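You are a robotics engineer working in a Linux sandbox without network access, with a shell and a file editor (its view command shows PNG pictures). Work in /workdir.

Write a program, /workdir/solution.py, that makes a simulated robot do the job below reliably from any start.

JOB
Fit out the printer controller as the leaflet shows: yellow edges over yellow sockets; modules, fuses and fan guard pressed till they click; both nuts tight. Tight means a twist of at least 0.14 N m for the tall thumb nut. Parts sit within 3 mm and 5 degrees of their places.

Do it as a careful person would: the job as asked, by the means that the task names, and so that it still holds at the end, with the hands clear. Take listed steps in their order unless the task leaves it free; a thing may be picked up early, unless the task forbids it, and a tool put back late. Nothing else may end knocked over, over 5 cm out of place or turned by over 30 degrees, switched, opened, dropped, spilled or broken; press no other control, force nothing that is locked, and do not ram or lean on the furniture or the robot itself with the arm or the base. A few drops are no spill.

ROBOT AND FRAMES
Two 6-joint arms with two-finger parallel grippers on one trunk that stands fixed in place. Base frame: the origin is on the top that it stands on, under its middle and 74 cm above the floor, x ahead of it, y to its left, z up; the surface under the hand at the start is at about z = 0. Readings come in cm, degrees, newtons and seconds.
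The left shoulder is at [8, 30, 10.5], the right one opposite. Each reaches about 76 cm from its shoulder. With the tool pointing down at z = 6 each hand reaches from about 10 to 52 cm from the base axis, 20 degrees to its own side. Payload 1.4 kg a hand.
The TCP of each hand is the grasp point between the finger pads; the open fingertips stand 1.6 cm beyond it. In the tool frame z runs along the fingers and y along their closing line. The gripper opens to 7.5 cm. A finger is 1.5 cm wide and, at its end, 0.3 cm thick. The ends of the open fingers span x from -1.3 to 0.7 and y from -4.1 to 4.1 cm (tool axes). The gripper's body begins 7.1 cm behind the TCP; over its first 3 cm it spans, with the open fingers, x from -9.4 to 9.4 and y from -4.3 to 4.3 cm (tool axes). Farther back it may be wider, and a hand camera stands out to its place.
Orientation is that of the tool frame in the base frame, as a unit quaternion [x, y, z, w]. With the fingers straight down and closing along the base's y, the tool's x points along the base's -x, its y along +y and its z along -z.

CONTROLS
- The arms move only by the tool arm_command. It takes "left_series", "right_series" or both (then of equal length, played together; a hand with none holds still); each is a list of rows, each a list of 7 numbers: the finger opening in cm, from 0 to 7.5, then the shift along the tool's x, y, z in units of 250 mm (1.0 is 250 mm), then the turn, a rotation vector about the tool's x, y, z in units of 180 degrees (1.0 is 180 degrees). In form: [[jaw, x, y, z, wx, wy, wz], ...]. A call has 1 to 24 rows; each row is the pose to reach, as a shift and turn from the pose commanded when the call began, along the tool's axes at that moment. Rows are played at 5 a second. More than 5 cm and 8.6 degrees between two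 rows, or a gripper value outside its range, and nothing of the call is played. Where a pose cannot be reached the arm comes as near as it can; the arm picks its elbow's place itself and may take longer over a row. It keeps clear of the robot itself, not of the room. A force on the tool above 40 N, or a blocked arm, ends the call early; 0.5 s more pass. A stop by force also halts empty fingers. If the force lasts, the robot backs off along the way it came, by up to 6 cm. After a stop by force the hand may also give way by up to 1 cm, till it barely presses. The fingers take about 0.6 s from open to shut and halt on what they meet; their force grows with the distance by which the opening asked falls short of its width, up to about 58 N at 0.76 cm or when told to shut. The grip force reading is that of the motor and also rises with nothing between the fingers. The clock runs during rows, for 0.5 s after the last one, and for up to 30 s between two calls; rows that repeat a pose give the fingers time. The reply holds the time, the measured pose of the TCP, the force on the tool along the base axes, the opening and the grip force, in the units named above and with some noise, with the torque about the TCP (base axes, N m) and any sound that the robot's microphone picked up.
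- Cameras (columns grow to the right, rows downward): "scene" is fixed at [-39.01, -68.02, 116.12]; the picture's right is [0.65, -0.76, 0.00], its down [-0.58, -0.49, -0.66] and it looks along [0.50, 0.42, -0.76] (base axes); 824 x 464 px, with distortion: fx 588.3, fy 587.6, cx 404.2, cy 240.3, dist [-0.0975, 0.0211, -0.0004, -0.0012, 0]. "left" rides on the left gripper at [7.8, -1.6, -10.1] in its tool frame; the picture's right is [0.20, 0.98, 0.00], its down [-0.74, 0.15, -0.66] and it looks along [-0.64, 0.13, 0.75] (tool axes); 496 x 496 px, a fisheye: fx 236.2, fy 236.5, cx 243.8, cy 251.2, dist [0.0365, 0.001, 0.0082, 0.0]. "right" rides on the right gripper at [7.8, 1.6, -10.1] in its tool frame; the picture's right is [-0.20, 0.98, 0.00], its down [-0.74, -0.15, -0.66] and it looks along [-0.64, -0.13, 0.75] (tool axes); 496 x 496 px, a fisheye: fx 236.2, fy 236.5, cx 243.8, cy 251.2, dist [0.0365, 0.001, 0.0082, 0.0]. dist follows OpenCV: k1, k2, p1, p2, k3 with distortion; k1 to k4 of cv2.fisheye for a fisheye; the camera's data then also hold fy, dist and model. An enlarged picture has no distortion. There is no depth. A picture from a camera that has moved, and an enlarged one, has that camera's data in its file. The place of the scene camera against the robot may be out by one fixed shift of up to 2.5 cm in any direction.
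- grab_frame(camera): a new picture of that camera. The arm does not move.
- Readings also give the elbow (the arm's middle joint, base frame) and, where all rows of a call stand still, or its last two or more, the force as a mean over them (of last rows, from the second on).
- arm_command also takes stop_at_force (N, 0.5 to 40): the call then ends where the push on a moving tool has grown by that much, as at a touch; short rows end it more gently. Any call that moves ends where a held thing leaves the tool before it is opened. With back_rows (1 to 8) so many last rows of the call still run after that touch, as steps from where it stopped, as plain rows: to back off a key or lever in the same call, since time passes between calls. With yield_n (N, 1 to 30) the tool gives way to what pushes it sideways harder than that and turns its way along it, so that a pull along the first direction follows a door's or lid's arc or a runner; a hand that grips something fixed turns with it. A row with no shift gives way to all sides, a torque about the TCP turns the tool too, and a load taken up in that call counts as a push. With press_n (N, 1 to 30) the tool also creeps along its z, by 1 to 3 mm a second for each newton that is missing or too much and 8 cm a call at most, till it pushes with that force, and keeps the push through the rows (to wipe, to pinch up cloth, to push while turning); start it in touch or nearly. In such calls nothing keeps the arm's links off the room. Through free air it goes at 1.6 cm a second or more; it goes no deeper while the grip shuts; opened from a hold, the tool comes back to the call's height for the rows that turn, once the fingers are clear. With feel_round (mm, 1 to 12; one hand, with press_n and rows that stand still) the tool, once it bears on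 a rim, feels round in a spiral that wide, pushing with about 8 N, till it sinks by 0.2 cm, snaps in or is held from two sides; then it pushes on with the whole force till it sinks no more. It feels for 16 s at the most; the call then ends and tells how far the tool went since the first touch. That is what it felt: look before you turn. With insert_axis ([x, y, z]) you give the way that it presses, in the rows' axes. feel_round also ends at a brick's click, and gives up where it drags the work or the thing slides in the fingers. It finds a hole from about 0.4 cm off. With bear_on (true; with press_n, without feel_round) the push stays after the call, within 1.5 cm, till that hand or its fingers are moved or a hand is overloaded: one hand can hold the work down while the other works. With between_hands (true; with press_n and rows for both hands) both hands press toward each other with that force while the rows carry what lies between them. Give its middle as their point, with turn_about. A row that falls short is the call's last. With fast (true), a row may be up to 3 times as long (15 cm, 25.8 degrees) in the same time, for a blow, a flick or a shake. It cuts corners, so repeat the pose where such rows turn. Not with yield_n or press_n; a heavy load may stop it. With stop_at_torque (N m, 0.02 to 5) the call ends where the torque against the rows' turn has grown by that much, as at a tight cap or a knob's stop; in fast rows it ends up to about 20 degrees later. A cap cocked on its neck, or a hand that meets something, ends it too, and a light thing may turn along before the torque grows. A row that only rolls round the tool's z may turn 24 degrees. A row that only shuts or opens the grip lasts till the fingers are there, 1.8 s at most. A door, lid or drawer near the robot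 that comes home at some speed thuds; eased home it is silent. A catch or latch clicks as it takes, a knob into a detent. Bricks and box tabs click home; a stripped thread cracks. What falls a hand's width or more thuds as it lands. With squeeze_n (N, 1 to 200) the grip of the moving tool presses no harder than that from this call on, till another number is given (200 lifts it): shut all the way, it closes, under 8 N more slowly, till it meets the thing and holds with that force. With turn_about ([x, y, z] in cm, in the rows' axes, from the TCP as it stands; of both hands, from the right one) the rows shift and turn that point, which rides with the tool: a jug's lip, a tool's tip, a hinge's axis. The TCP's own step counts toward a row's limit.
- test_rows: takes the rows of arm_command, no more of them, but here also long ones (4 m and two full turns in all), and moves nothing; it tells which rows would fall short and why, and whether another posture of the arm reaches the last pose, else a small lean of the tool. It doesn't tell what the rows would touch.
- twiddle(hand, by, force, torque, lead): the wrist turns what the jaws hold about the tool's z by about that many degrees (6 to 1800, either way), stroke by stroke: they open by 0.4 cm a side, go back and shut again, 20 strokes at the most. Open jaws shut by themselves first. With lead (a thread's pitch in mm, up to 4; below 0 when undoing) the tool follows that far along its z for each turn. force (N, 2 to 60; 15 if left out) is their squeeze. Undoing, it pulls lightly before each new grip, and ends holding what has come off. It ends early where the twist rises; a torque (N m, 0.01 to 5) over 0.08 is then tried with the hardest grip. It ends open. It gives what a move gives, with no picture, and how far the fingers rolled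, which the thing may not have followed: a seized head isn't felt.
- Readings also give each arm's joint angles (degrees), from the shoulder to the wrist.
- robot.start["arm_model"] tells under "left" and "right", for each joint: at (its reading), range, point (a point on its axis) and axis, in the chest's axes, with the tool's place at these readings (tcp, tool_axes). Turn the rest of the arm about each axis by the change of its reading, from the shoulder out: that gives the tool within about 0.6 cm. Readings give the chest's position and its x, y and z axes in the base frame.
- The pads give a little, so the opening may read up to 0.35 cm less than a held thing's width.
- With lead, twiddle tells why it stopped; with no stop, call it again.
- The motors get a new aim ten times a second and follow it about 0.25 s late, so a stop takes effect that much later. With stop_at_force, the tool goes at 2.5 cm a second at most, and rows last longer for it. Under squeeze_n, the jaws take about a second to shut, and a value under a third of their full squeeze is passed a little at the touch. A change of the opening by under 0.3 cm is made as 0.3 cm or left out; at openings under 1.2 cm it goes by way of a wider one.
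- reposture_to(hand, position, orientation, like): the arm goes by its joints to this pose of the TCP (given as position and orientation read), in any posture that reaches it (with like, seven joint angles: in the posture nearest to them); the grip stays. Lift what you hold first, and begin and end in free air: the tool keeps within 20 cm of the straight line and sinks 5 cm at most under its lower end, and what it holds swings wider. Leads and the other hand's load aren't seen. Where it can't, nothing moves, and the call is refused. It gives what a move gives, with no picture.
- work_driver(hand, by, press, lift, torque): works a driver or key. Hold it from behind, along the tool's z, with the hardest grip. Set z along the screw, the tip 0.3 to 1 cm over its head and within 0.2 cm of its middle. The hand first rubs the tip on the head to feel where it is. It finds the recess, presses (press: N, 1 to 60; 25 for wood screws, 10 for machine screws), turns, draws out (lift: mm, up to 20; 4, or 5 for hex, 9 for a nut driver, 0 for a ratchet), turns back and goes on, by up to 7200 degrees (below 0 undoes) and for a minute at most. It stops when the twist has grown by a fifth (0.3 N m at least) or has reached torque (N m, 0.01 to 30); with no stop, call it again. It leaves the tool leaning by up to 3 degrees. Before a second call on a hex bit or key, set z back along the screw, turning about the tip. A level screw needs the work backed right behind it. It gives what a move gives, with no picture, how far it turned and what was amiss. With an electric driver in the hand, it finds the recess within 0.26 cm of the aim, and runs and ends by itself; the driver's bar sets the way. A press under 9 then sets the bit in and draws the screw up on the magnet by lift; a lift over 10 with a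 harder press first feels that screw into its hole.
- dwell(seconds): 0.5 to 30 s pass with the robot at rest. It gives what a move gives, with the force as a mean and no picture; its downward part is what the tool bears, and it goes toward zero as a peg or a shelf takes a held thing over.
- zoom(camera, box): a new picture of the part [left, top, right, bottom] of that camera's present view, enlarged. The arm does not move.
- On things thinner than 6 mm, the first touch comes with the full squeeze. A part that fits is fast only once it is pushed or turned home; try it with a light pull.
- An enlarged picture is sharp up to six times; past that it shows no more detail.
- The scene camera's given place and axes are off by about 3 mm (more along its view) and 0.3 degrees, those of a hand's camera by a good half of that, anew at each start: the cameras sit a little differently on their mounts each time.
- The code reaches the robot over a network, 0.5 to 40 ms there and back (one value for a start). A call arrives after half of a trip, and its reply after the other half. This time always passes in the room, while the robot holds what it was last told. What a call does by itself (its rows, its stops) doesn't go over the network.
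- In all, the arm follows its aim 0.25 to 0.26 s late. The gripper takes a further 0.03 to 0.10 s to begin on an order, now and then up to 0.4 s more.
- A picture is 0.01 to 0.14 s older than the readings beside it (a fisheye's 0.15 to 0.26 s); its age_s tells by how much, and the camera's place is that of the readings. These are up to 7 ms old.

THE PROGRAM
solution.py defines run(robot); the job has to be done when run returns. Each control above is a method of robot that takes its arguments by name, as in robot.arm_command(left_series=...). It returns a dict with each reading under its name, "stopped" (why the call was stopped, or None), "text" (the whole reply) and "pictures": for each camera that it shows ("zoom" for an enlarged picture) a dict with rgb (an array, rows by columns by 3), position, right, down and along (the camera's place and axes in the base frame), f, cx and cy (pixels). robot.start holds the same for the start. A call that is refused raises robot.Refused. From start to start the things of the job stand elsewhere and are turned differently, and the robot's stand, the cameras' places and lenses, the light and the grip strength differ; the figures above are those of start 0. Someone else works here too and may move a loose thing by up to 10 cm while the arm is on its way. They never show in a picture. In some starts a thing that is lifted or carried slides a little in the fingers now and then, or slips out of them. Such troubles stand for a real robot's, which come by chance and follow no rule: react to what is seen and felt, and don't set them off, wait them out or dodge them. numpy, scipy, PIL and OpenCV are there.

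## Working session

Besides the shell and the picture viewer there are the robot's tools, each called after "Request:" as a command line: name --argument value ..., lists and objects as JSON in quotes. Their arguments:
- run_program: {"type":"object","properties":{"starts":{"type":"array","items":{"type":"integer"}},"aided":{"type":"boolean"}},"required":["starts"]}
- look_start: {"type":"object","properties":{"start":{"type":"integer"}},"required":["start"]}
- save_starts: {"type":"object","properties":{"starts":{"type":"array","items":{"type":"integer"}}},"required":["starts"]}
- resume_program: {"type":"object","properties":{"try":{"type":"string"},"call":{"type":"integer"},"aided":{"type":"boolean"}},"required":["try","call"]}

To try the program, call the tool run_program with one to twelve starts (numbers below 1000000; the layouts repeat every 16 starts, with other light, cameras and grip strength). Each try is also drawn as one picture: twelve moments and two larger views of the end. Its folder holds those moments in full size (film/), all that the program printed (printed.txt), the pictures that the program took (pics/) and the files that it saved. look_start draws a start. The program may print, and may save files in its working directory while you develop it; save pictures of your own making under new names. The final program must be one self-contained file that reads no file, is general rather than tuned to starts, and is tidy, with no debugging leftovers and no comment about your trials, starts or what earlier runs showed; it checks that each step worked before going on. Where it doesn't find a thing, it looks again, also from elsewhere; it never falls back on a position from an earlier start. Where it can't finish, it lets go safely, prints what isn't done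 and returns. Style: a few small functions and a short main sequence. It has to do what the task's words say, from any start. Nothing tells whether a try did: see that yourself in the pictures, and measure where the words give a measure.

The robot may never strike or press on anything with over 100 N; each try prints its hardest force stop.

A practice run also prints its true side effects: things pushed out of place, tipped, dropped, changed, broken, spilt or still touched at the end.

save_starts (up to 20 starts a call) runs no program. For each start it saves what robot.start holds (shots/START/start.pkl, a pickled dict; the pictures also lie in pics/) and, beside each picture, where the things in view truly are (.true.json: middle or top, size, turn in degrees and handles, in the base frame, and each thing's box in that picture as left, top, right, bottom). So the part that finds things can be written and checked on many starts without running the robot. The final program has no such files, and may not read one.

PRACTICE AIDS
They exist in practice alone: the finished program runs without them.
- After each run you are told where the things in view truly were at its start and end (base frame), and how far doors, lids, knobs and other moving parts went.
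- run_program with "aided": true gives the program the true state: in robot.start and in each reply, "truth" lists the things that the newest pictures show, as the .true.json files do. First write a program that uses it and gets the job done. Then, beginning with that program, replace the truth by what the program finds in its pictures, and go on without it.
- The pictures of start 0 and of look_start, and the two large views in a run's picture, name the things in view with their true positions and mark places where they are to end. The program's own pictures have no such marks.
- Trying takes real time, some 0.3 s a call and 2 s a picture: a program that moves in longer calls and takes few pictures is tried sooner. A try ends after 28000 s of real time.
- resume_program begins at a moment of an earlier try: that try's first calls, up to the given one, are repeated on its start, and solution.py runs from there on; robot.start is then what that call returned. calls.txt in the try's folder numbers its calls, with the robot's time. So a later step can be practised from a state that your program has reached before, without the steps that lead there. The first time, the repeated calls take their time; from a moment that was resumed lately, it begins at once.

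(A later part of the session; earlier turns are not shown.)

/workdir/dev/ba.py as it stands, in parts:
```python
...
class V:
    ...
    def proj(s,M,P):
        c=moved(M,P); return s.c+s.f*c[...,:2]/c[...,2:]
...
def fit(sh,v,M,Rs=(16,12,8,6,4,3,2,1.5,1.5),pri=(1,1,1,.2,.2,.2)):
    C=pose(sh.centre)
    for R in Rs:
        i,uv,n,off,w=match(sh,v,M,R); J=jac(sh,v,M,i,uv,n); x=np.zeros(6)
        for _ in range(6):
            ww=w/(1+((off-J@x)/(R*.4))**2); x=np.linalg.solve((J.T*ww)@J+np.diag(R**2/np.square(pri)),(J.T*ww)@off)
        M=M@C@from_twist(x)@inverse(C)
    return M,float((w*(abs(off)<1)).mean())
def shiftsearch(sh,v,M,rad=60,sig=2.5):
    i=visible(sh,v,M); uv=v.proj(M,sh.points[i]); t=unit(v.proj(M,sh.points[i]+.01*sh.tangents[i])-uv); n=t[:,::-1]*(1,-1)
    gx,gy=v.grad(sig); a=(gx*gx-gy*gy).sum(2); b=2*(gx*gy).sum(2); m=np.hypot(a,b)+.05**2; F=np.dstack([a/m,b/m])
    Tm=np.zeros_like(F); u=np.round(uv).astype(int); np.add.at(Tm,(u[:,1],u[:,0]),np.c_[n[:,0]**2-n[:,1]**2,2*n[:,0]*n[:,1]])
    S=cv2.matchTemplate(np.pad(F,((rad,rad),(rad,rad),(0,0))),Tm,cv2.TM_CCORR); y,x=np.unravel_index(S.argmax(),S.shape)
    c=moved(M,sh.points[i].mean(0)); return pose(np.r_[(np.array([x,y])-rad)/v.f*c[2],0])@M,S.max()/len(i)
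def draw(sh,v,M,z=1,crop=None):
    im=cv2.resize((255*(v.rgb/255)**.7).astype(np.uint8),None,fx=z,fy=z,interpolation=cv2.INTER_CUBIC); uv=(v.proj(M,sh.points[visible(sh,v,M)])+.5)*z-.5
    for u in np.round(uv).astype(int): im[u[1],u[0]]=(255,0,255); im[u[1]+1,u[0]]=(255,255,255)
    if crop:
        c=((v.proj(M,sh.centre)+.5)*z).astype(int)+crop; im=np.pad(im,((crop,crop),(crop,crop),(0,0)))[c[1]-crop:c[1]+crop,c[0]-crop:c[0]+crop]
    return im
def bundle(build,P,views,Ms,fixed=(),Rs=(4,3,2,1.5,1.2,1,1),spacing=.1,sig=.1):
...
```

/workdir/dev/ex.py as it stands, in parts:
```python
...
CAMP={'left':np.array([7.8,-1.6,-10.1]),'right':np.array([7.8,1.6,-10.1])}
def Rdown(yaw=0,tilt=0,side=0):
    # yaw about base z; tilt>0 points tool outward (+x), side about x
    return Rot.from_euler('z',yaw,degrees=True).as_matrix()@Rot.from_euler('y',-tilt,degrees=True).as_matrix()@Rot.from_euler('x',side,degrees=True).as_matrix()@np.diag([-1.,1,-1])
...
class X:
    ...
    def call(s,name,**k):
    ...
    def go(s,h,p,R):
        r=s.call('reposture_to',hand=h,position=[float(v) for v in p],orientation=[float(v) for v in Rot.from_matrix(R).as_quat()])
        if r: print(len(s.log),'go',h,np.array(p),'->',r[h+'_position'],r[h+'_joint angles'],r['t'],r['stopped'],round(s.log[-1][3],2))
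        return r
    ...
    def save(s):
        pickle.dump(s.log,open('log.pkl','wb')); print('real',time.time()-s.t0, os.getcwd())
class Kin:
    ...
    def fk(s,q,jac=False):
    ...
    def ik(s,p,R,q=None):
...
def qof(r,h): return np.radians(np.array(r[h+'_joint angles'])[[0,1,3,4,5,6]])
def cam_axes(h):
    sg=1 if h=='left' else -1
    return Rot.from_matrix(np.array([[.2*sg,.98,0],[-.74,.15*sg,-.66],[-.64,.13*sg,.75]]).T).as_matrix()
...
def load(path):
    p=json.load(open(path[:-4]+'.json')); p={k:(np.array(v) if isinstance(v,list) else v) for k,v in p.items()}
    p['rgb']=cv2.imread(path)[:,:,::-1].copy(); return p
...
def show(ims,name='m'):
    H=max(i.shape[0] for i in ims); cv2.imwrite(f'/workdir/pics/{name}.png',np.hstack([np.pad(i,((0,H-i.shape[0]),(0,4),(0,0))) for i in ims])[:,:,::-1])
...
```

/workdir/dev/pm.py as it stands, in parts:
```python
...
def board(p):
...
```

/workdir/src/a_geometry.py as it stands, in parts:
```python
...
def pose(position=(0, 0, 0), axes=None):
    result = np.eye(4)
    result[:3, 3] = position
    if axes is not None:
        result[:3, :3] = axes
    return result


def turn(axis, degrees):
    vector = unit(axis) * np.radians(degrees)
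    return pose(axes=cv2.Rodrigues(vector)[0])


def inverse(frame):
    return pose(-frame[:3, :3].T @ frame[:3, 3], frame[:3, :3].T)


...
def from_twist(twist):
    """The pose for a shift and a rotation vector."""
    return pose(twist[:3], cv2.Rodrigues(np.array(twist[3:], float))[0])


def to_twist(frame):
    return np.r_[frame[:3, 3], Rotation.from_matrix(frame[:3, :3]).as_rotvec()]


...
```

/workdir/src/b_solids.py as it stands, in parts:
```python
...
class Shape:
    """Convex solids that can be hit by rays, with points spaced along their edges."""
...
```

View /workdir/pics/m.png

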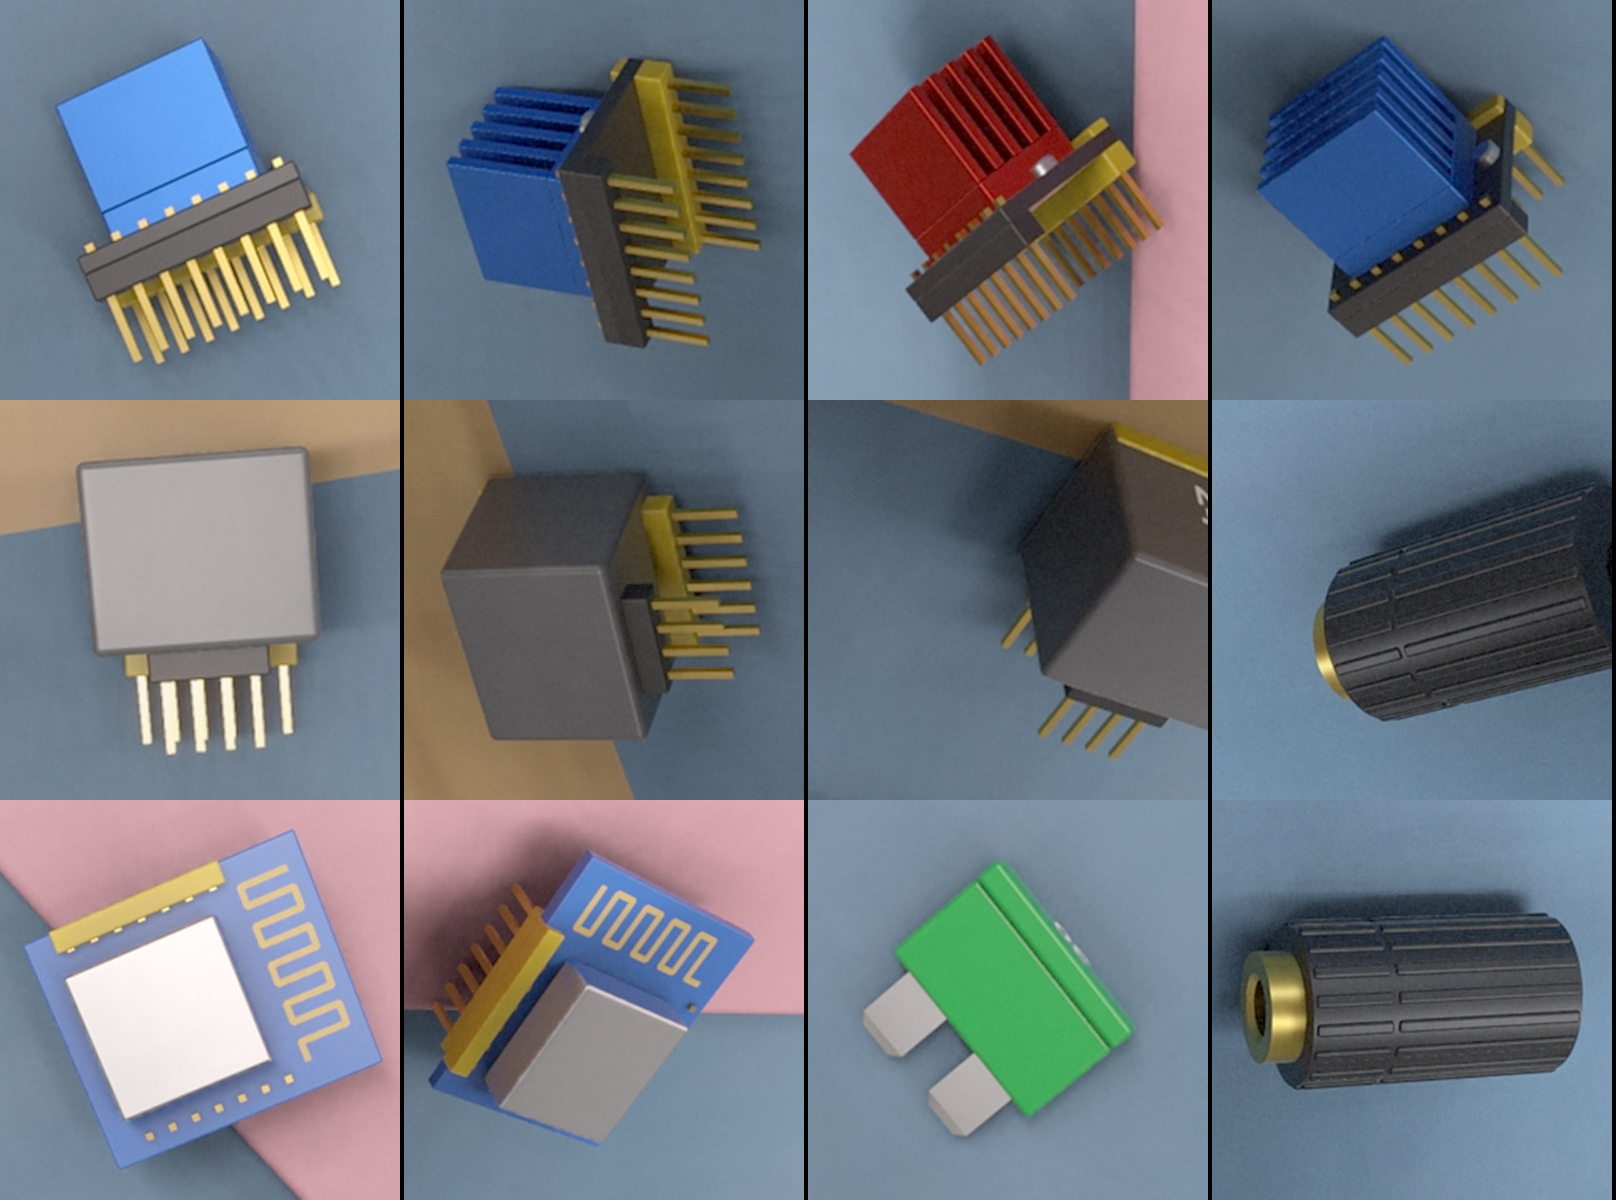

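```bash
cd /workdir/dev; cat >> pm.py <<'E'
def pins(p,n,y,col):
    return [box((k-(n-1)/2)*.254,y,p.pw,p.pw,0,p.zh,'yellow') for k in range(n)]+[box(0,y,n*.254+p.he,p.hw,p.zh,p.zb,col)]
DRIVER=dict(pw=.064,zh=.6,zb=.8,he=0,hw=.254,L=2.03,W=1.52,zt=.96,hl=1.4,hs=1.1,H=2.3,sl=2.0,sw=.2,sy=.66,sz=1.06)
def driver(p):
    return pins(p,8,.635,'yellow')+pins(p,8,-.635,'dark')+[box(0,0,p.L,p.W,p.zb,p.zt,'dark'),box(0,0,p.hl,p.hs,p.zt,p.H,'blue'),box(0,p.sy,p.sl,p.sw,p.zt,p.sz,'yellow')]
RELAY=dict(pw=.064,zh=.6,zb=.8,he=0,hw=.254,L=1.9,W=1.55,H=2.35,sl=1.85,sw=.25,sy=.66,sz=2.4)
def relay(p):
    return pins(p,6,.5,'yellow')+pins(p,4,-.5,'dark')+[box(0,0,p.L,p.W,p.zb,p.H,'grey'),box(0,p.sy,p.sl,p.sw,p.H,p.sz,'yellow')]
RADIO=dict(pw=.064,zh=.6,zb=.8,he=0,hw=.254,L=2.9,W=2.4,x=.35,zt=.96,cx=0,cl=1.5,cw=1.4,H=1.5,sl=1.8,sw=.22,sy=1.09,sz=1.06)
def radio(p):
    return pins(p,7,1,'yellow')+pins(p,7,-1,'dark')+[box(p.x,0,p.L,p.W,p.zb,p.zt,'blue'),box(p.cx,0,p.cl,p.cw,p.zt,p.H,'light'),box(0,p.sy,p.sl,p.sw,p.zt,p.sz,'yellow')]
FUSE=dict(bw=.52,bt=.065,by=.47,zb=.65,L=1.85,T=.42,zc=1.6,CL=1.9,CT=.5,H=1.88)
def fuse(p):
    return [box(0,g*p.by,p.bt,p.bw,0,p.zb,'light') for g in (1,-1)]+[box(0,0,p.T,p.L,p.zb,p.zc,'red'),box(0,0,p.CT,p.CL,p.zc,p.H,'red')]
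NUT=dict(d=1.2,zb=.45,D=1.88,H=3.8,h=.62)
def nut(p):
    return [rod(0,0,p.d,0,p.zb,'yellow',24),rod(0,0,p.D,p.zb,p.H,'dark',32),rod(0,0,p.h,-.002,0,'dark'),rod(0,0,p.h,p.H,p.H+.002,'dark')]
Q4=[(1,1),(1,-1),(-1,1),(-1,-1)]
GUARD=dict(L=4.2,H=.8,r=.35,h=.42,s=1.6,D=2.6,bt=.14,bp=.52)
def guard(p):
    return [box(0,0,p.L,p.L,0,p.H,'yellow',p.r),rod(0,0,p.D,p.H,p.H+.002,'dark',32)]+[rod(a*p.s,b*p.s,p.h,p.H,p.H+.002,'dark',12) for a,b in Q4]+[box(0,k*p.bp,2.6 if abs(k)<1 else 2.1,p.bt,p.H,p.H+.004,'yellow') for k in (-1.5,-.5,.5,1.5)]
FAN=dict(L=4.0,H=1.0,r=.35,h=.42,s=1.6,D=3.7,d=1.5,zd=1.003)
def fan(p):
    return [box(0,0,p.L,p.L,0,p.H,'dark',p.r),rod(0,0,p.D,p.H,p.H+.002,'dark',32),rod(0,0,p.d,p.H,p.H+.004,'light',24)]+[rod(a*p.s,b*p.s,p.h,p.H,p.H+.002,'dark',12) for a,b in Q4]
LID=dict(L=11.4,W=16.4,H=3.2,el=2.0,ew=2.0,eh=.5,ey=9.2,ed=.7,sl=4.4,r=.4,zs=4.4,D=3.0,pd=.32,s=1.6,zp=6.2,v0=3.6,vp=.7,vw=.25,vl=6.0)
def lid(p):
    s=[box(0,0,p.L,p.W,0,p.H,'light'),box(0,0,p.sl,p.sl,p.H,p.zs,'teal',p.r),rod(0,0,p.D,p.zs,p.zs+.002,'dark',32)]+[rod(a*p.s,b*p.s,p.pd,p.zs,p.zp,'teal',12) for a,b in Q4]
    for g in (1,-1):
        s+=[box(0,g*(p.W/2+p.ew/2),p.el,p.ew,0,p.eh,'light',.2),rod(0,g*p.ey,p.ed,p.eh,p.eh+.002,'dark')]+[box(0,g*(p.v0+k*p.vp),p.vl,p.vw,p.H,p.H+.002,'dark') for k in range(5)]
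    return s
E
cat > t3.py <<'E'
from ba import *
R5='/workdir/runs/005_start0/pics/%s_zoom.png'; R6='/workdir/runs/006_start0/pics/%s_zoom.png'
G={'driver':(driver,DRIVER,[([41.2,8.3,.7],100,'003 006 010 013'),([33,45.3,.7],100,'090 093 097 100')]),
 'relay':(relay,RELAY,[([16.8,3.7,.8],90,'017 020 024 027')]),
 'radio':(radio,RADIO,[([33.5,26.2,1.4],0,'058 061 065 068 072')]),
 'fuse':(fuse,FUSE,[([43.6,15.7,.25],87,'044 048 051 055'),([31.4,13,.4],97,'031 034 037 041')]),
 'nut':(nut,NUT,[([31.3,-23.3,1],90,'105 108 112 115 118')]),
 'guard':(guard,GUARD,[([23.1,-40.4,.4],0,'122 126 130')]),
 'fan':(fan,FAN,[([10.4,-6.1,.5],0,'133 138 141')])}
res={}; rows=[]
for name in sys.argv[1:]:
    build,P,groups=G[name]; sh=Shape(build(NS(**P)),.08); views=[];Ms=[];files=[]
    for c,tilt,ns in groups:
        vs=[V(load(R5%n)) for n in ns.split()]; c=np.array(c); best=[]
        lie=turn(Y,tilt) if name=='fuse' else turn(X,-tilt)
        for yaw in range(0,360,6):
            Wp=pose(c)@turn(Z,yaw)@lie@pose(-sh.centre); best.append((sum(shiftsearch(sh,v,inverse(v.T)@Wp,150,1.5)[1] for v in vs[:2]),yaw,Wp))
        best.sort(key=lambda b:-b[0]); Wp=best[0][2]
        for v,n in zip(vs,ns.split()):
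            M,s=max((fit(sh,v,shiftsearch(sh,v,inverse(v.T)@Wp@pose(sh.centre)@from_twist(np.r_[0,0,0,d])@pose(-sh.centre),190,1.5)[0],(5,4,3,3,2,2,1.5,1.5),(.3,.3,.3,.1,.1,.1)) for d in [np.zeros(3),*(np.eye(3)*.06),*(np.eye(3)*-.06)]),key=lambda r:r[1])
            views.append(v); Ms.append(M); files.append(R5%n); print(n,round(s,2),end=' ')
    fixed={'fuse':('CL',),'nut':('H',),'guard':('s',),'fan':('s','zd')}.get(name,())
    P,Ms=bundle(build,P,views,Ms,fixed=fixed,spacing=.05,Rs=(5,4,3,3,2,2,1.5,1.2,1,1))
    pickle.dump((P,files,Ms),open(name+'1.pkl','wb')); sh=Shape(build(NS(**P)),.06)
    t=[cv2.resize(draw(sh,v,M,1,130 if name not in('guard','fan') else 170),(260,260)) for v,M in zip(views,Ms)][:6]
    rows.append(np.hstack(t+[t[0]*0]*(6-len(t))))
show([np.vstack(rows)])
E
time python3 t3.py driver relay radio fuse nut guard fan
```

```text
003 0.53 006 0.35 010 0.38 013 0.4 090 0.52 093 0.37 097 0.39 100 0.62 rms 0.25 pw=0.072 zh=0.597 zb=0.853 he=-0.003 hw=0.227 L=2.034 W=1.506 zt=1.005 hl=1.396 hs=1.066 H=2.295 sl=1.991? sw=0.183? sy=0.645? sz=1.101
017 0.47 020 0.4 024 0.4 027 0.39 rms 0.24 pw=0.072 zh=0.603 zb=0.872 he=-0.004 hw=0.234 L=1.845 W=1.540 H=2.374 sl=1.764? sw=0.257 sy=0.730 sz=2.374
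058 0.6 061 0.36 065 0.29 068 0.39 072 0.35 rms 0.26 pw=0.000 zh=0.545? zb=0.845? he=-0.067? hw=0.166? L=2.876 W=2.384 x=0.295 zt=0.986? cx=-0.071 cl=1.536 cw=1.448 H=1.467? sl=1.715 sw=0.214 sy=1.092 sz=1.077?
044 0.51 048 0.37 051 0.4 055 0.44 031 0.66 034 0.42 037 0.47 041 0.48 rms 0.29 bw=0.548 bt=0.003 by=0.469 zb=0.630 L=1.903 T=0.356 zc=1.583 CT=0.496 H=1.873
105 0.5 108 0.41 112 0.39 115 0.47 118 0.41 rms 0.27 d=1.314 zb=0.403 D=1.974 h=0.740
122 0.37 126 0.44 130 0.48 rms 0.21 L=4.207 H=0.783 r=0.304 h=0.448 D=2.669 bt=0.006 bp=0.547
133 0.6 138 0.18 141 0.35 rms 0.23 L=4.027 H=0.989 r=0.320 h=0.494 D=3.705 d=1.515
real	0m41.506s
user	0m42.316s
sys	0m1.360s
```

View /workdir/pics/m.png

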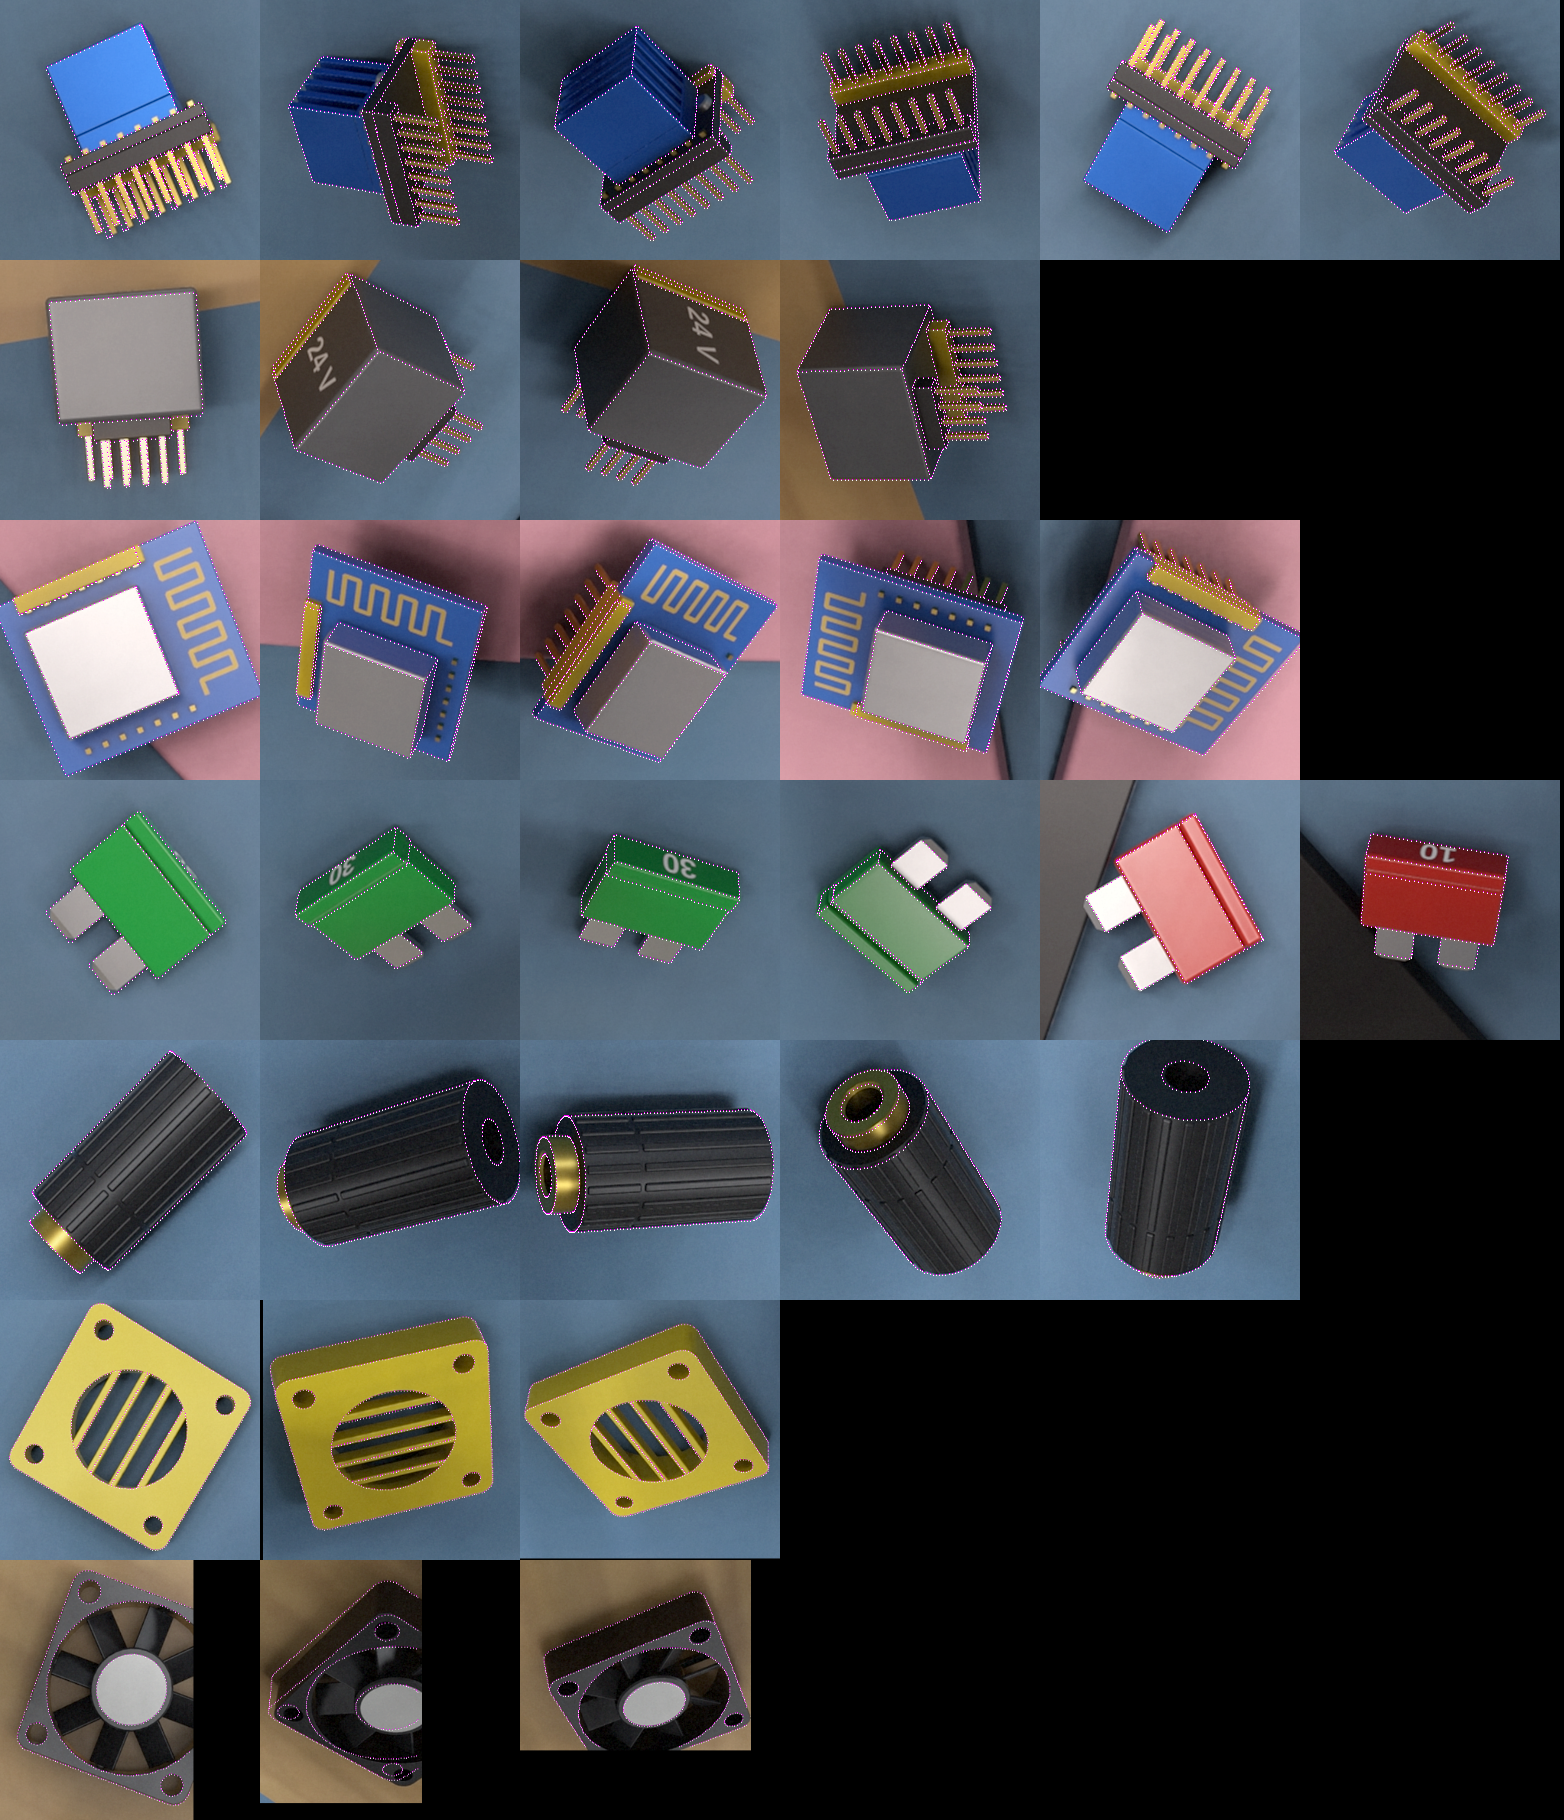

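```bash
cd /workdir/dev; cat > t4.py <<'E'
from ba import *
R6='/workdir/runs/006_start0/pics/%s_zoom.png'
sh=Shape(lid(NS(**LID)),.1); Wp=pose([48.5,-33.7,0])@turn(Z,20); views=[];Ms=[]
for n in '062 067 071 075 080 066 070 074 079'.split():
    v=V(load(R6%n))
    M,s=max((fit(sh,v,shiftsearch(sh,v,inverse(v.T)@Wp@pose([0,0,4])@from_twist(np.r_[0,0,0,d])@pose([0,0,-4]),90 if v.f>400 else 20,2.5 if v.f>400 else .8)[0],(12,8,6,5,4,3,3,2,2,1.5,1.5) if v.f>400 else (3,2,1.5),(.5,.5,.5,.05,.05,.05)) for d in [np.zeros(3),*(np.eye(3)*.06),*(np.eye(3)*-.06)]),key=lambda r:r[1])
    views.append(v); Ms.append(M); print(n,round(s,2),end=' ')
P,Ms=bundle(lid,LID,views,Ms,fixed=('s','zp'),spacing=.1,Rs=(12,8,6,5,4,3,3,2,2,1.5,1.2,1,1),sig=.3)
pickle.dump((P,Ms),open('lid1.pkl','wb'));sh=Shape(lid(NS(**P)),.1)
t=[cv2.resize(draw(sh,v,M,1 if v.f>400 else 4,248),(400,400)) for v,M in zip(views,Ms)]
show([np.vstack([np.hstack(t[:4]),np.hstack(t[4:8])])])
E
python3 t4.py
cd ..; cat > solution.py <<'E'
import sys; sys.path.insert(0,'/workdir/dev')
from ex import *
def run(robot):
    x=X(robot); K={h:Kin(robot.start,h) for h in ('left','right')}
    pickle.dump({k:v for k,v in robot.start.items() if k!='pictures'},open('start.pkl','wb'))
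    B=np.array([28.5,-1,1.]); rng=np.random.default_rng(1)
    for h,sg in (('left',1),('right',-1)):
        n=0
        while n<32:
            p=np.array([rng.uniform(14,44),sg*rng.uniform(-8,40),rng.uniform(8,26)])
            R=Rot.from_rotvec(rng.normal(size=3)*[.6,.6,0]).as_matrix()@Rdown(rng.uniform(-180,180))
            pts=np.array([[0,4,1.6],[0,-4,1.6],[-9.4,6,-5.1],[-9.4,-6,-5.1],[9.4,4.3,-9],[9.4,-4.3,-9],[-12,0,-24]])@R.T+p
            if pts[:,2].min()<7 or pts[:,0].max()>50 or pts[:,0].min()<8: continue
            c=cam_axes(h).T@R.T@(B-p-R@CAMP[h]); d=np.linalg.norm(c)
            if c[2]/d<.8 or c[1]/d>-.2 or d>42 or (p+R@CAMP[h])[2]<.5*d: continue
            q=K[h].ik(p,R)
            if q is None or np.minimum(q-K[h].lim[:,0],K[h].lim[:,1]-q).min()<.1: continue
            if x.call('reposture_to',hand=h,position=list(p),orientation=list(Rot.from_matrix(R).as_quat())) is None: continue
            x.call('dwell',seconds=.5); n+=1
            T=Rot.from_quat(x.last[h+'_orientation']).as_matrix(); A=T@cam_axes(h)
            u=proj(dict(position=np.array(x.last[h+'_position'])+T@CAMP[h],right=A[:,0],down=A[:,1],along=A[:,2]),B); w=236*9/d
            x.call('zoom',camera=h,box=[int(np.clip(v,0,496)) for v in (u[0]-w,u[1]-w,u[0]+w,u[1]+w)])
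        x.go(h,[36,30*sg,12],Rdown(0,0))
    x.save()
E
```

```text
062 0.46 067 0.5 071 0.41 075 0.36 080 0.53 066 0.36 070 0.38 074 0.37 079 0.4 rms 0.27 L=11.308? W=16.423? H=3.230 el=1.951? ew=1.993? eh=0.704? ey=9.233? ed=2.060? sl=4.807 r=0.453? zs=4.578 D=3.620 pd=0.372 v0=3.526 vp=0.700 vw=0.242 vl=5.968?
```

View /workdir/pics/m.png

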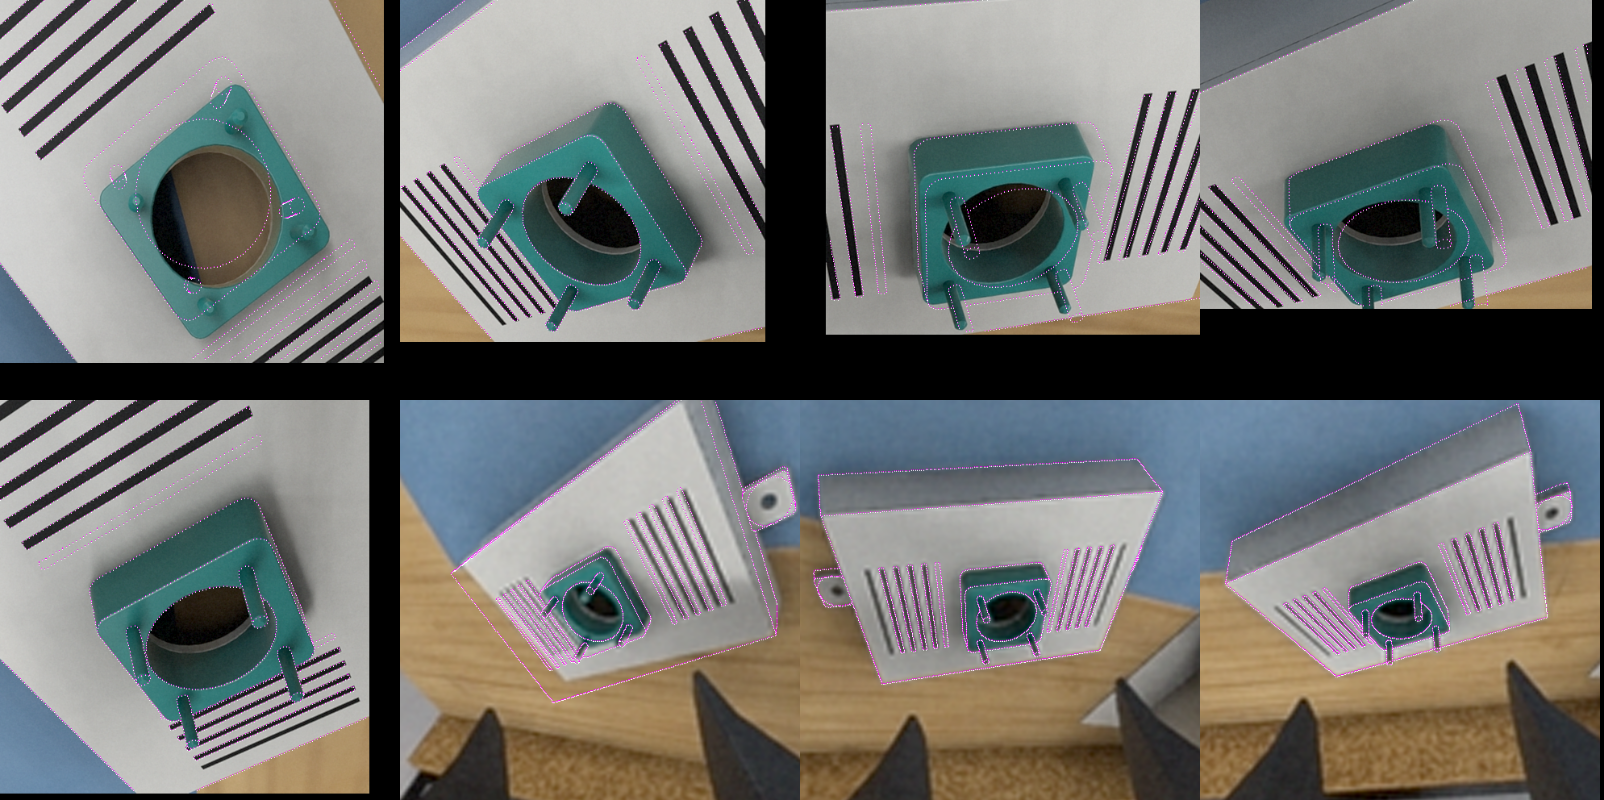

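Request:
run_program --starts '[0,16,32]'

```text
start 0: the program ran to its end; ended at 153 s after 194 calls; force stops 0; side effects: none; picture: runs/008_start0/film.png
truly, at the start (base frame, cm): controller lid middle [48.5, -33.7, 3.1], turned 110.0 degrees; cooling fan middle [10.4, -6.1, 0.5], turned -170.0 degrees; axis driver middle [7.0, 6.8, 0.7], turned 106.0 degrees; axis driver middle [41.2, 8.3, 0.7], turned -105.0 degrees; axis driver middle [33.0, 45.3, 0.7], turned -69.0 degrees; feed driver middle [20.9, 34.7, 1.0], turned -177.0 degrees; heater relay middle [16.8, 3.7, 0.8], turned -5.0 degrees; heater relay middle [12.5, 10.3, 0.8], turned -154.0 degrees; radio module middle [33.5, 26.2, 1.4], turned 63.0 degrees; red fuse middle [31.4, 13.0, 0.4], turned -129.0 degrees; green fuse middle [43.6, 15.7, 0.2], turned -80.0 degrees; fan guard middle [23.1, -40.4, 0.4], turned -151.0 degrees; tall thumb nut middle [18.5, -1.9, 1.0], turned 164.0 degrees; tall thumb nut middle [31.3, -23.3, 1.0], turned 96.0 degrees; fuse holder middle [41.0, 27.0, 0.6], turned -90.0 degrees; parts pad middle [27.7, 26.6, 0.3], turned -96.0 degrees
truly, at the end (base frame, cm): controller lid middle [48.5, -33.7, 3.1], turned 110.0 degrees; cooling fan middle [10.4, -6.1, 0.5], turned -170.0 degrees; axis driver middle [7.0, 6.8, 0.7], turned 106.0 degrees; axis driver middle [41.2, 8.3, 0.7], turned -105.0 degrees; axis driver middle [33.0, 45.3, 0.7], turned -69.0 degrees; feed driver middle [20.9, 34.7, 1.0], turned -177.0 degrees; heater relay middle [16.8, 3.7, 0.8], turned -5.0 degrees; heater relay middle [12.5, 10.3, 0.8], turned -154.0 degrees; radio module middle [33.5, 26.2, 1.4], turned 63.0 degrees; red fuse middle [31.4, 13.0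, 0.4], turned -129.0 degrees; green fuse middle [43.6, 15.7, 0.2], turned -80.0 degrees; fan guard middle [23.1, -40.4, 0.4], turned -151.0 degrees; tall thumb nut middle [18.5, -1.9, 1.0], turned 164.0 degrees; tall thumb nut middle [31.3, -23.3, 1.0], turned 96.0 degrees; fuse holder middle [41.0, 27.0, 0.6], turned -90.0 degrees; parts pad middle [27.7, 26.6, 0.3], turned -96.0 degrees
97 go left [36 30 12] -> [36.32, 30.26, 11.95] [0.3, 15.6, 0.0, 87.9, 75.5, 90.6, -2.6] 75.5 None 1.4
194 go right [ 36 -30  12] -> [36.66, -29.78, 11.87] [0.1, 15.7, 0.0, 87.9, 74.8, 88.8, -2.4] 152.7 None 1.14
real 237.19180870056152 /workdir/runs/008_start0

start 16: the program ran to its end; ended at 153 s after 194 calls; force stops 0; side effects: none; picture: runs/008_start16/film.png
truly, at the start (base frame, cm): controller lid middle [48.5, -33.7, 3.1], turned 110.0 degrees; cooling fan middle [10.4, -6.1, 0.5], turned -170.0 degrees; axis driver middle [7.0, 6.8, 0.7], turned 106.0 degrees; axis driver middle [41.2, 8.3, 0.7], turned -105.0 degrees; axis driver middle [33.0, 45.3, 0.7], turned -69.0 degrees; feed driver middle [20.9, 34.7, 1.0], turned -177.0 degrees; heater relay middle [16.8, 3.7, 0.8], turned -5.0 degrees; heater relay middle [12.5, 10.3, 0.8], turned -154.0 degrees; radio module middle [33.5, 26.2, 1.4], turned 63.0 degrees; red fuse middle [31.4, 13.0, 0.4], turned -129.0 degrees; green fuse middle [43.6, 15.7, 0.2], turned -80.0 degrees; fan guard middle [23.1, -40.4, 0.4], turned -151.0 degrees; tall thumb nut middle [18.5, -1.9, 1.0], turned 164.0 degrees; tall thumb nut middle [31.3, -23.3, 1.0], turned 96.0 degrees; fuse holder middle [41.0, 27.0, 0.6], turned -90.0 degrees; parts pad middle [27.7, 26.6, 0.3], turned -96.0 degrees
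truly, at the end (base frame, cm): controller lid middle [53.0, -38.1, 3.1], turned 113.0 degrees; cooling fan middle [10.4, -6.1, 0.5], turned -170.0 degrees; axis driver middle [7.0, 6.8, 0.7], turned 106.0 degrees; axis driver middle [41.2, 8.3, 0.7], turned -105.0 degrees; axis driver middle [33.0, 45.3, 0.7], turned -69.0 degrees; feed driver middle [20.9, 34.7, 1.0], turned -177.0 degrees; heater relay middle [16.8, 3.7, 0.8], turned -5.0 degrees; heater relay middle [12.5, 10.3, 0.8], turned -154.0 degrees; radio module middle [33.5, 26.2, 1.4], turned 63.0 degrees; red fuse middle [31.4, 13.0, 0.4], turned -129.0 degrees; green fuse middle [43.6, 15.7, 0.2], turned -80.0 degrees; fan guard middle [23.1, -40.4, 0.4], turned -151.0 degrees; tall thumb nut middle [18.5, -1.9, 1.0], turned 164.0 degrees; tall thumb nut middle [31.3, -23.3, 1.0], turned 96.0 degrees; fuse holder middle [41.0, 27.0, 0.6], turned -90.0 degrees; parts pad middle [27.7, 26.6, 0.3], turned -96.0 degrees
97 go left [36 30 12] -> [36.37, 30.29, 11.94] [0.2, 15.8, 0.0, 87.6, 75.7, 90.6, -2.9] 75.7 None 1.38
194 go right [ 36 -30  12] -> [36.67, -29.8, 11.91] [0.2, 15.7, 0.0, 87.8, 74.8, 88.9, -2.4] 152.9 None 1.16
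real 233.11200881004333 /workdir/runs/008_start16

start 32: the program ran to its end; ended at 153 s after 194 calls; force stops 0; side effects: none; picture: runs/008_start32/film.png
truly, at the start (base frame, cm): controller lid middle [48.5, -33.7, 3.1], turned 110.0 degrees; cooling fan middle [10.4, -6.1, 0.5], turned -170.0 degrees; axis driver middle [41.2, 8.3, 0.7], turned -105.0 degrees; axis driver middle [33.0, 45.3, 0.7], turned -69.0 degrees; feed driver middle [20.9, 34.7, 1.0], turned -177.0 degrees; heater relay middle [16.8, 3.7, 0.8], turned -5.0 degrees; heater relay middle [12.5, 10.3, 0.8], turned -154.0 degrees; radio module middle [33.5, 26.2, 1.4], turned 63.0 degrees; red fuse middle [31.4, 13.0, 0.4], turned -129.0 degrees; green fuse middle [43.6, 15.7, 0.2], turned -80.0 degrees; fan guard middle [23.1, -40.4, 0.4], turned -151.0 degrees; tall thumb nut middle [18.5, -1.9, 1.0], turned 164.0 degrees; tall thumb nut middle [31.3, -23.3, 1.0], turned 96.0 degrees; fuse holder middle [41.0, 27.0, 0.6], turned -90.0 degrees; parts pad middle [27.7, 26.6, 0.3], turned -96.0 degrees; leaflet middle [58.0, 6.8, 13.3], turned -96.0 degrees
truly, at the end (base frame, cm): controller lid middle [48.5, -33.7, 3.1], turned 110.0 degrees; cooling fan middle [10.4, -6.1, 0.5], turned -170.0 degrees; axis driver middle [41.2, 8.3, 0.7], turned -105.0 degrees; axis driver middle [33.0, 45.3, 0.7], turned -69.0 degrees; feed driver middle [20.9, 34.7, 1.0], turned -177.0 degrees; heater relay middle [16.8, 3.7, 0.8], turned -5.0 degrees; heater relay middle [12.5, 10.3, 0.8], turned -154.0 degrees; radio module middle [33.5, 26.2, 1.4], turned 63.0 degrees; red fuse middle [31.4, 13.0, 0.4], turned -129.0 degrees; green fuse middle [43.6, 15.7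, 0.2], turned -80.0 degrees; fan guard middle [23.1, -40.4, 0.4], turned -151.0 degrees; tall thumb nut middle [16.2, 0.1, 1.0], turned -114.0 degrees; tall thumb nut middle [31.3, -23.3, 1.0], turned 96.0 degrees; fuse holder middle [41.0, 27.0, 0.6], turned -90.0 degrees; parts pad middle [27.7, 26.6, 0.3], turned -96.0 degrees; leaflet middle [58.0, 6.8, 13.3], turned -96.0 degrees
97 go left [36 30 12] -> [36.36, 30.3, 11.99] [0.2, 15.6, 0.0, 87.9, 75.5, 90.7, -2.8] 75.7 None 1.62
194 go right [ 36 -30  12] -> [36.63, -29.8, 11.94] [0.1, 15.5, 0.0, 88.0, 74.8, 88.8, -2.3] 153.0 None 1.16
real 232.14737010002136 /workdir/runs/008_start32
```

```bash
cd /workdir/dev; for s in 0 16 32; do stat -c '%y' ../runs/008_start$s/pics/000_left.png ../runs/008_start$s/log.pkl; done
sed -i 's/^LID=.*/LID=dict(L=11.4,W=16.4,H=3.2,el=2.0,ew=2.0,eh=.7,ey=9.2,ed=.8,sl=4.8,r=.45,zs=4.6,D=3.6,pd=.37,s=1.6,zp=6.15,v0=4.2,vp=.7,vw=.24,vl=6.0)/' pm.py
sed -i 's/Rs=(12,8,6,5,4,3,3,2,2,1.5,1.2,1,1),sig=.3/Rs=(3,3,2,2,1.5,1.2,1,1),sig=.1/; s/fixed=(.s.,.zp.)/fixed=("s","H")/' t4.py; python3 t4.py
cat > t5.py <<'E'
from ba import *
import glob
P=pickle.load(open('board1.pkl','rb'))[0]; P['c2W']=1.0
sh=Shape(board(NS(**P)),.3); B=pose([28.5,-1,0])
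for run in sys.argv[1:]:
    log=pickle.load(open(f'/workdir/runs/{run}/log.pkl','rb')); fs=sorted(glob.glob(f'/workdir/runs/{run}/pics/*_zoom.png')); zi=[i for i,l in enumerate(log) if l[0]=='zoom']; assert len(zi)==len(fs); out=[]
    for i,f in zip(zi,fs):
        v=V(load(f)); M=inverse(v.T)@B; C=[]
        for a in (-6,-3,0,3,6):
            for sc in (.96,1,1.04):
                M1=M@turn(Z,a); M1[:3,3]*=sc; C.append(shiftsearch(sh,v,M1,100,2))
        C.sort(key=lambda c:-c[1])
        M,s=max((fit(sh,v,c[0],(8,6,6,4,4,3,3,2,2,1.5,1.5,1,1)) for c in C[:2]),key=lambda r:r[1])
        out.append(dict(h=log[i][1]['camera'],f=f,M=M,s=s,cam=v.T,r=log[i-1][2],cmd=log[i-2][1],prev=log[i-4][2] if i>3 else None))
    print(run,np.round(sorted(o['s'] for o in out)[:12],2))
    pickle.dump(out,open(f'cal_{run}.pkl','wb'))
E
export OMP_NUM_THREADS=1 OPENBLAS_NUM_THREADS=1; python3 t5.py 008_start0 008_start32 & python3 t5.py 008_start16; wait
```

```text
1970-01-01 00:00:00.000000000 +0000
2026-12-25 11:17:24.152674224 +0000
1970-01-01 00:00:00.000000000 +0000
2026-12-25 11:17:20.924796485 +0000
1970-01-01 00:00:00.000000000 +0000
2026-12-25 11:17:19.541213105 +0000
062 0.81 067 0.81 071 0.79 075 0.76 080 0.81 066 0.45 070 0.47 074 0.44 079 0.52 rms 0.22 L=11.410 W=16.348? el=1.975? ew=2.021? eh=0.668? ey=9.199? ed=0.653? sl=4.798 r=0.416 zs=4.584 D=3.608 pd=0.378 zp=6.209 v0=4.204 vp=0.701 vw=0.238 vl=5.994
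008_start16 [0.2  0.2  0.25 0.32 0.33 0.33 0.33 0.33 0.34 0.34 0.35 0.35]
008_start0 [0.2  0.26 0.28 0.31 0.31 0.32 0.33 0.33 0.33 0.33 0.33 0.33]
008_start32 [0.19 0.2  0.24 0.27 0.29 0.3  0.31 0.31 0.31 0.32 0.32 0.33]
```

```bash
cd /workdir/dev; cat > t6.py <<'E'
from ba import *
from ex import Kin,qof,Rot
from scipy.optimize import least_squares
np.set_printoptions(precision=2,suppress=True,linewidth=220)
def grav(K,q):
    p,R,J,P=K.fk(q,True); A=J[3:].T
    coms=[(P[1]+P[2])/2,(P[2]+P[3])/2,(P[3]+P[4])/2,P[4],(p+R@[-4.4,0,-10])]; ms=[1.47,.98,.47,.4,.8]
    return np.array([sum(m*9.81*A[j]@np.cross(c-P[j],[0,0,-1])/100 for k,(c,m) in enumerate(zip(coms,ms)) if k+1>=j) for j in range(6)])
def data(run):
    st=pickle.load(open(f'/workdir/runs/{run}/start.pkl','rb')); K={h:Kin(st,h) for h in ('left','right')}; D=[]
    for o in pickle.load(open(f'cal_{run}.pkl','rb')):
        if o['s']<.3: continue
        h=o['h']; k=K[h]; q=qof(o['r'],h); T=pose(o['r'][h+'_position'],Rot.from_quat(o['r'][h+'_orientation']).as_matrix())
        qc=k.ik(np.array(o['cmd']['position']),Rot.from_quat(o['cmd']['orientation']).as_matrix(),q)
        p,R,J,P=k.fk(q,True); D.append(dict(o,q=q,qc=qc,g=grav(k,q),T=pose(p,R),K=k))
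    return D
def solve(D,feats,verbose=True):
    nf=len(feats); n=6*nf+12
    def res(x):
        B=pose([x[0],x[1],0])@turn(Z,x[2]); r=[]
        for d in D:
            y=x[3:3+n] if d['h']=='left' else x[3+n:]
            dq=sum(f(d)*y[12+6*i:18+6*i] for i,f in enumerate(feats)); T=from_twist(y[6:12]*[1,1,1,.0175,.0175,.0175])@pose(*d['K'].fk(d['q']+np.radians(dq)))
            C=T@inverse(d['T'])@d['cam']@from_twist(y[:6]*[1,1,1,.0175,.0175,.0175]); e=to_twist(inverse(C@d['M'])@B); r.append(e*[10,10,10,57*2,57*2,57*2])
        pr=np.r_[np.full(3,1/.2),np.full(3,1/.3),np.full(3,1/BS),np.full(3,1/BS),np.full(6*nf,1/3)]*.3
        return np.r_[np.ravel(r),x[3:3+n]*pr,x[3+n:]*pr]
    s=least_squares(res,np.r_[28.5,-1,0,np.zeros(2*n)],loss='soft_l1',max_nfev=12); r=s.fun[:6*len(D)].reshape(-1,6)
    print('B',s.x[:3],'median mm/deg',np.median(abs(r),0)*1.48/[1,1,1,2,2,2])
    if verbose:
        for y in (s.x[3:3+n],s.x[3+n:]): print(y.reshape(-1,6))
BS=.01
if __name__=='__main__':
    D=data('008_start0')
    dd=np.degrees([d['qc']-d['q'] for d in D]); print('lag abs pct',np.percentile(abs(dd),[10,50,90],axis=0))
    one=lambda d:np.ones(6); G=lambda d:d['g']; Q=lambda d:d['q']-d['K'].q0; S=lambda d:np.sin(d['q']); Cc=lambda d:np.cos(d['q']); L=lambda d:np.sign(d['qc']-d['q']); SG=lambda d:np.tanh(d['g']/.1)
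    solve(D,[one],0); solve(D,[one,G]); solve(D,[one,G,Q],0); solve(D,[one,G,Q,L,SG])
E
time python3 t6.py
```

```text
lag abs pct [[0.01 0.03 0.01 0.18 0.21 0.36]
 [0.06 0.16 0.13 0.39 0.48 0.49]
 [0.13 0.3  0.31 0.64 0.72 0.7 ]]
B [27.97 -0.41 -1.11] median mm/deg [1.21 1.13 0.61 0.32 0.46 0.23]
B [28.17 -0.16 -0.51] median mm/deg [0.91 1.18 0.72 0.45 0.37 0.16]
[[ 0.35  0.26 -0.08 -0.02 -1.04  1.56]
 [-0.27 -0.06 -0.01  0.11 -0.48 -0.07]
 [ 1.45  0.19 -0.03 -0.27  2.42 -2.01]
 [ 0.    0.03  0.07  0.32  0.43 -0.  ]]
[[ 0.19  0.08 -0.26  0.19 -0.79  0.82]
 [ 0.24  0.02  0.18 -0.03 -0.01  0.02]
 [-1.03  0.63  0.23  1.63  0.62  1.24]
 [ 0.   -0.01  0.22  1.38 -0.61  0.  ]]
B [28.12 -0.1  -0.76] median mm/deg [0.89 1.09 0.55 0.39 0.32 0.17]
B [28.39  0.06 -0.23] median mm/deg [0.84 1.07 0.96 0.38 0.36 0.21]
[[ 0.35  0.18  0.   -0.07 -0.99  1.53]
 [-0.02 -0.02 -0.    0.02 -0.57  0.05]
 [ 1.25 -0.03  0.04 -0.02  2.5  -1.96]
 [-0.    0.05  0.03  0.49  0.04 -0.  ]
 [ 0.25  0.06  0.12  0.02 -0.01  0.12]
 [ 0.   -0.   -0.   -0.01 -0.02 -0.16]
 [-0.   -0.03  0.04 -0.02  0.16 -0.  ]]
[[ 0.11  0.09 -0.36 -0.06 -0.6   0.81]
 [ 0.09  0.05 -0.03 -0.03 -0.01  0.39]
 [-1.11  0.66  0.11  1.1   0.56  1.09]
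 [-0.    0.09  0.03  0.89 -0.12  0.  ]
 [-0.45 -0.64 -0.18  0.16  0.34  0.05]
 [-0.09 -0.05  0.01  0.03 -0.08 -0.02]
 [ 0.    0.34  0.11  1.32 -0.14  0.  ]]
real	1m7.860s
user	0m49.757s
sys	0m0.392s
```

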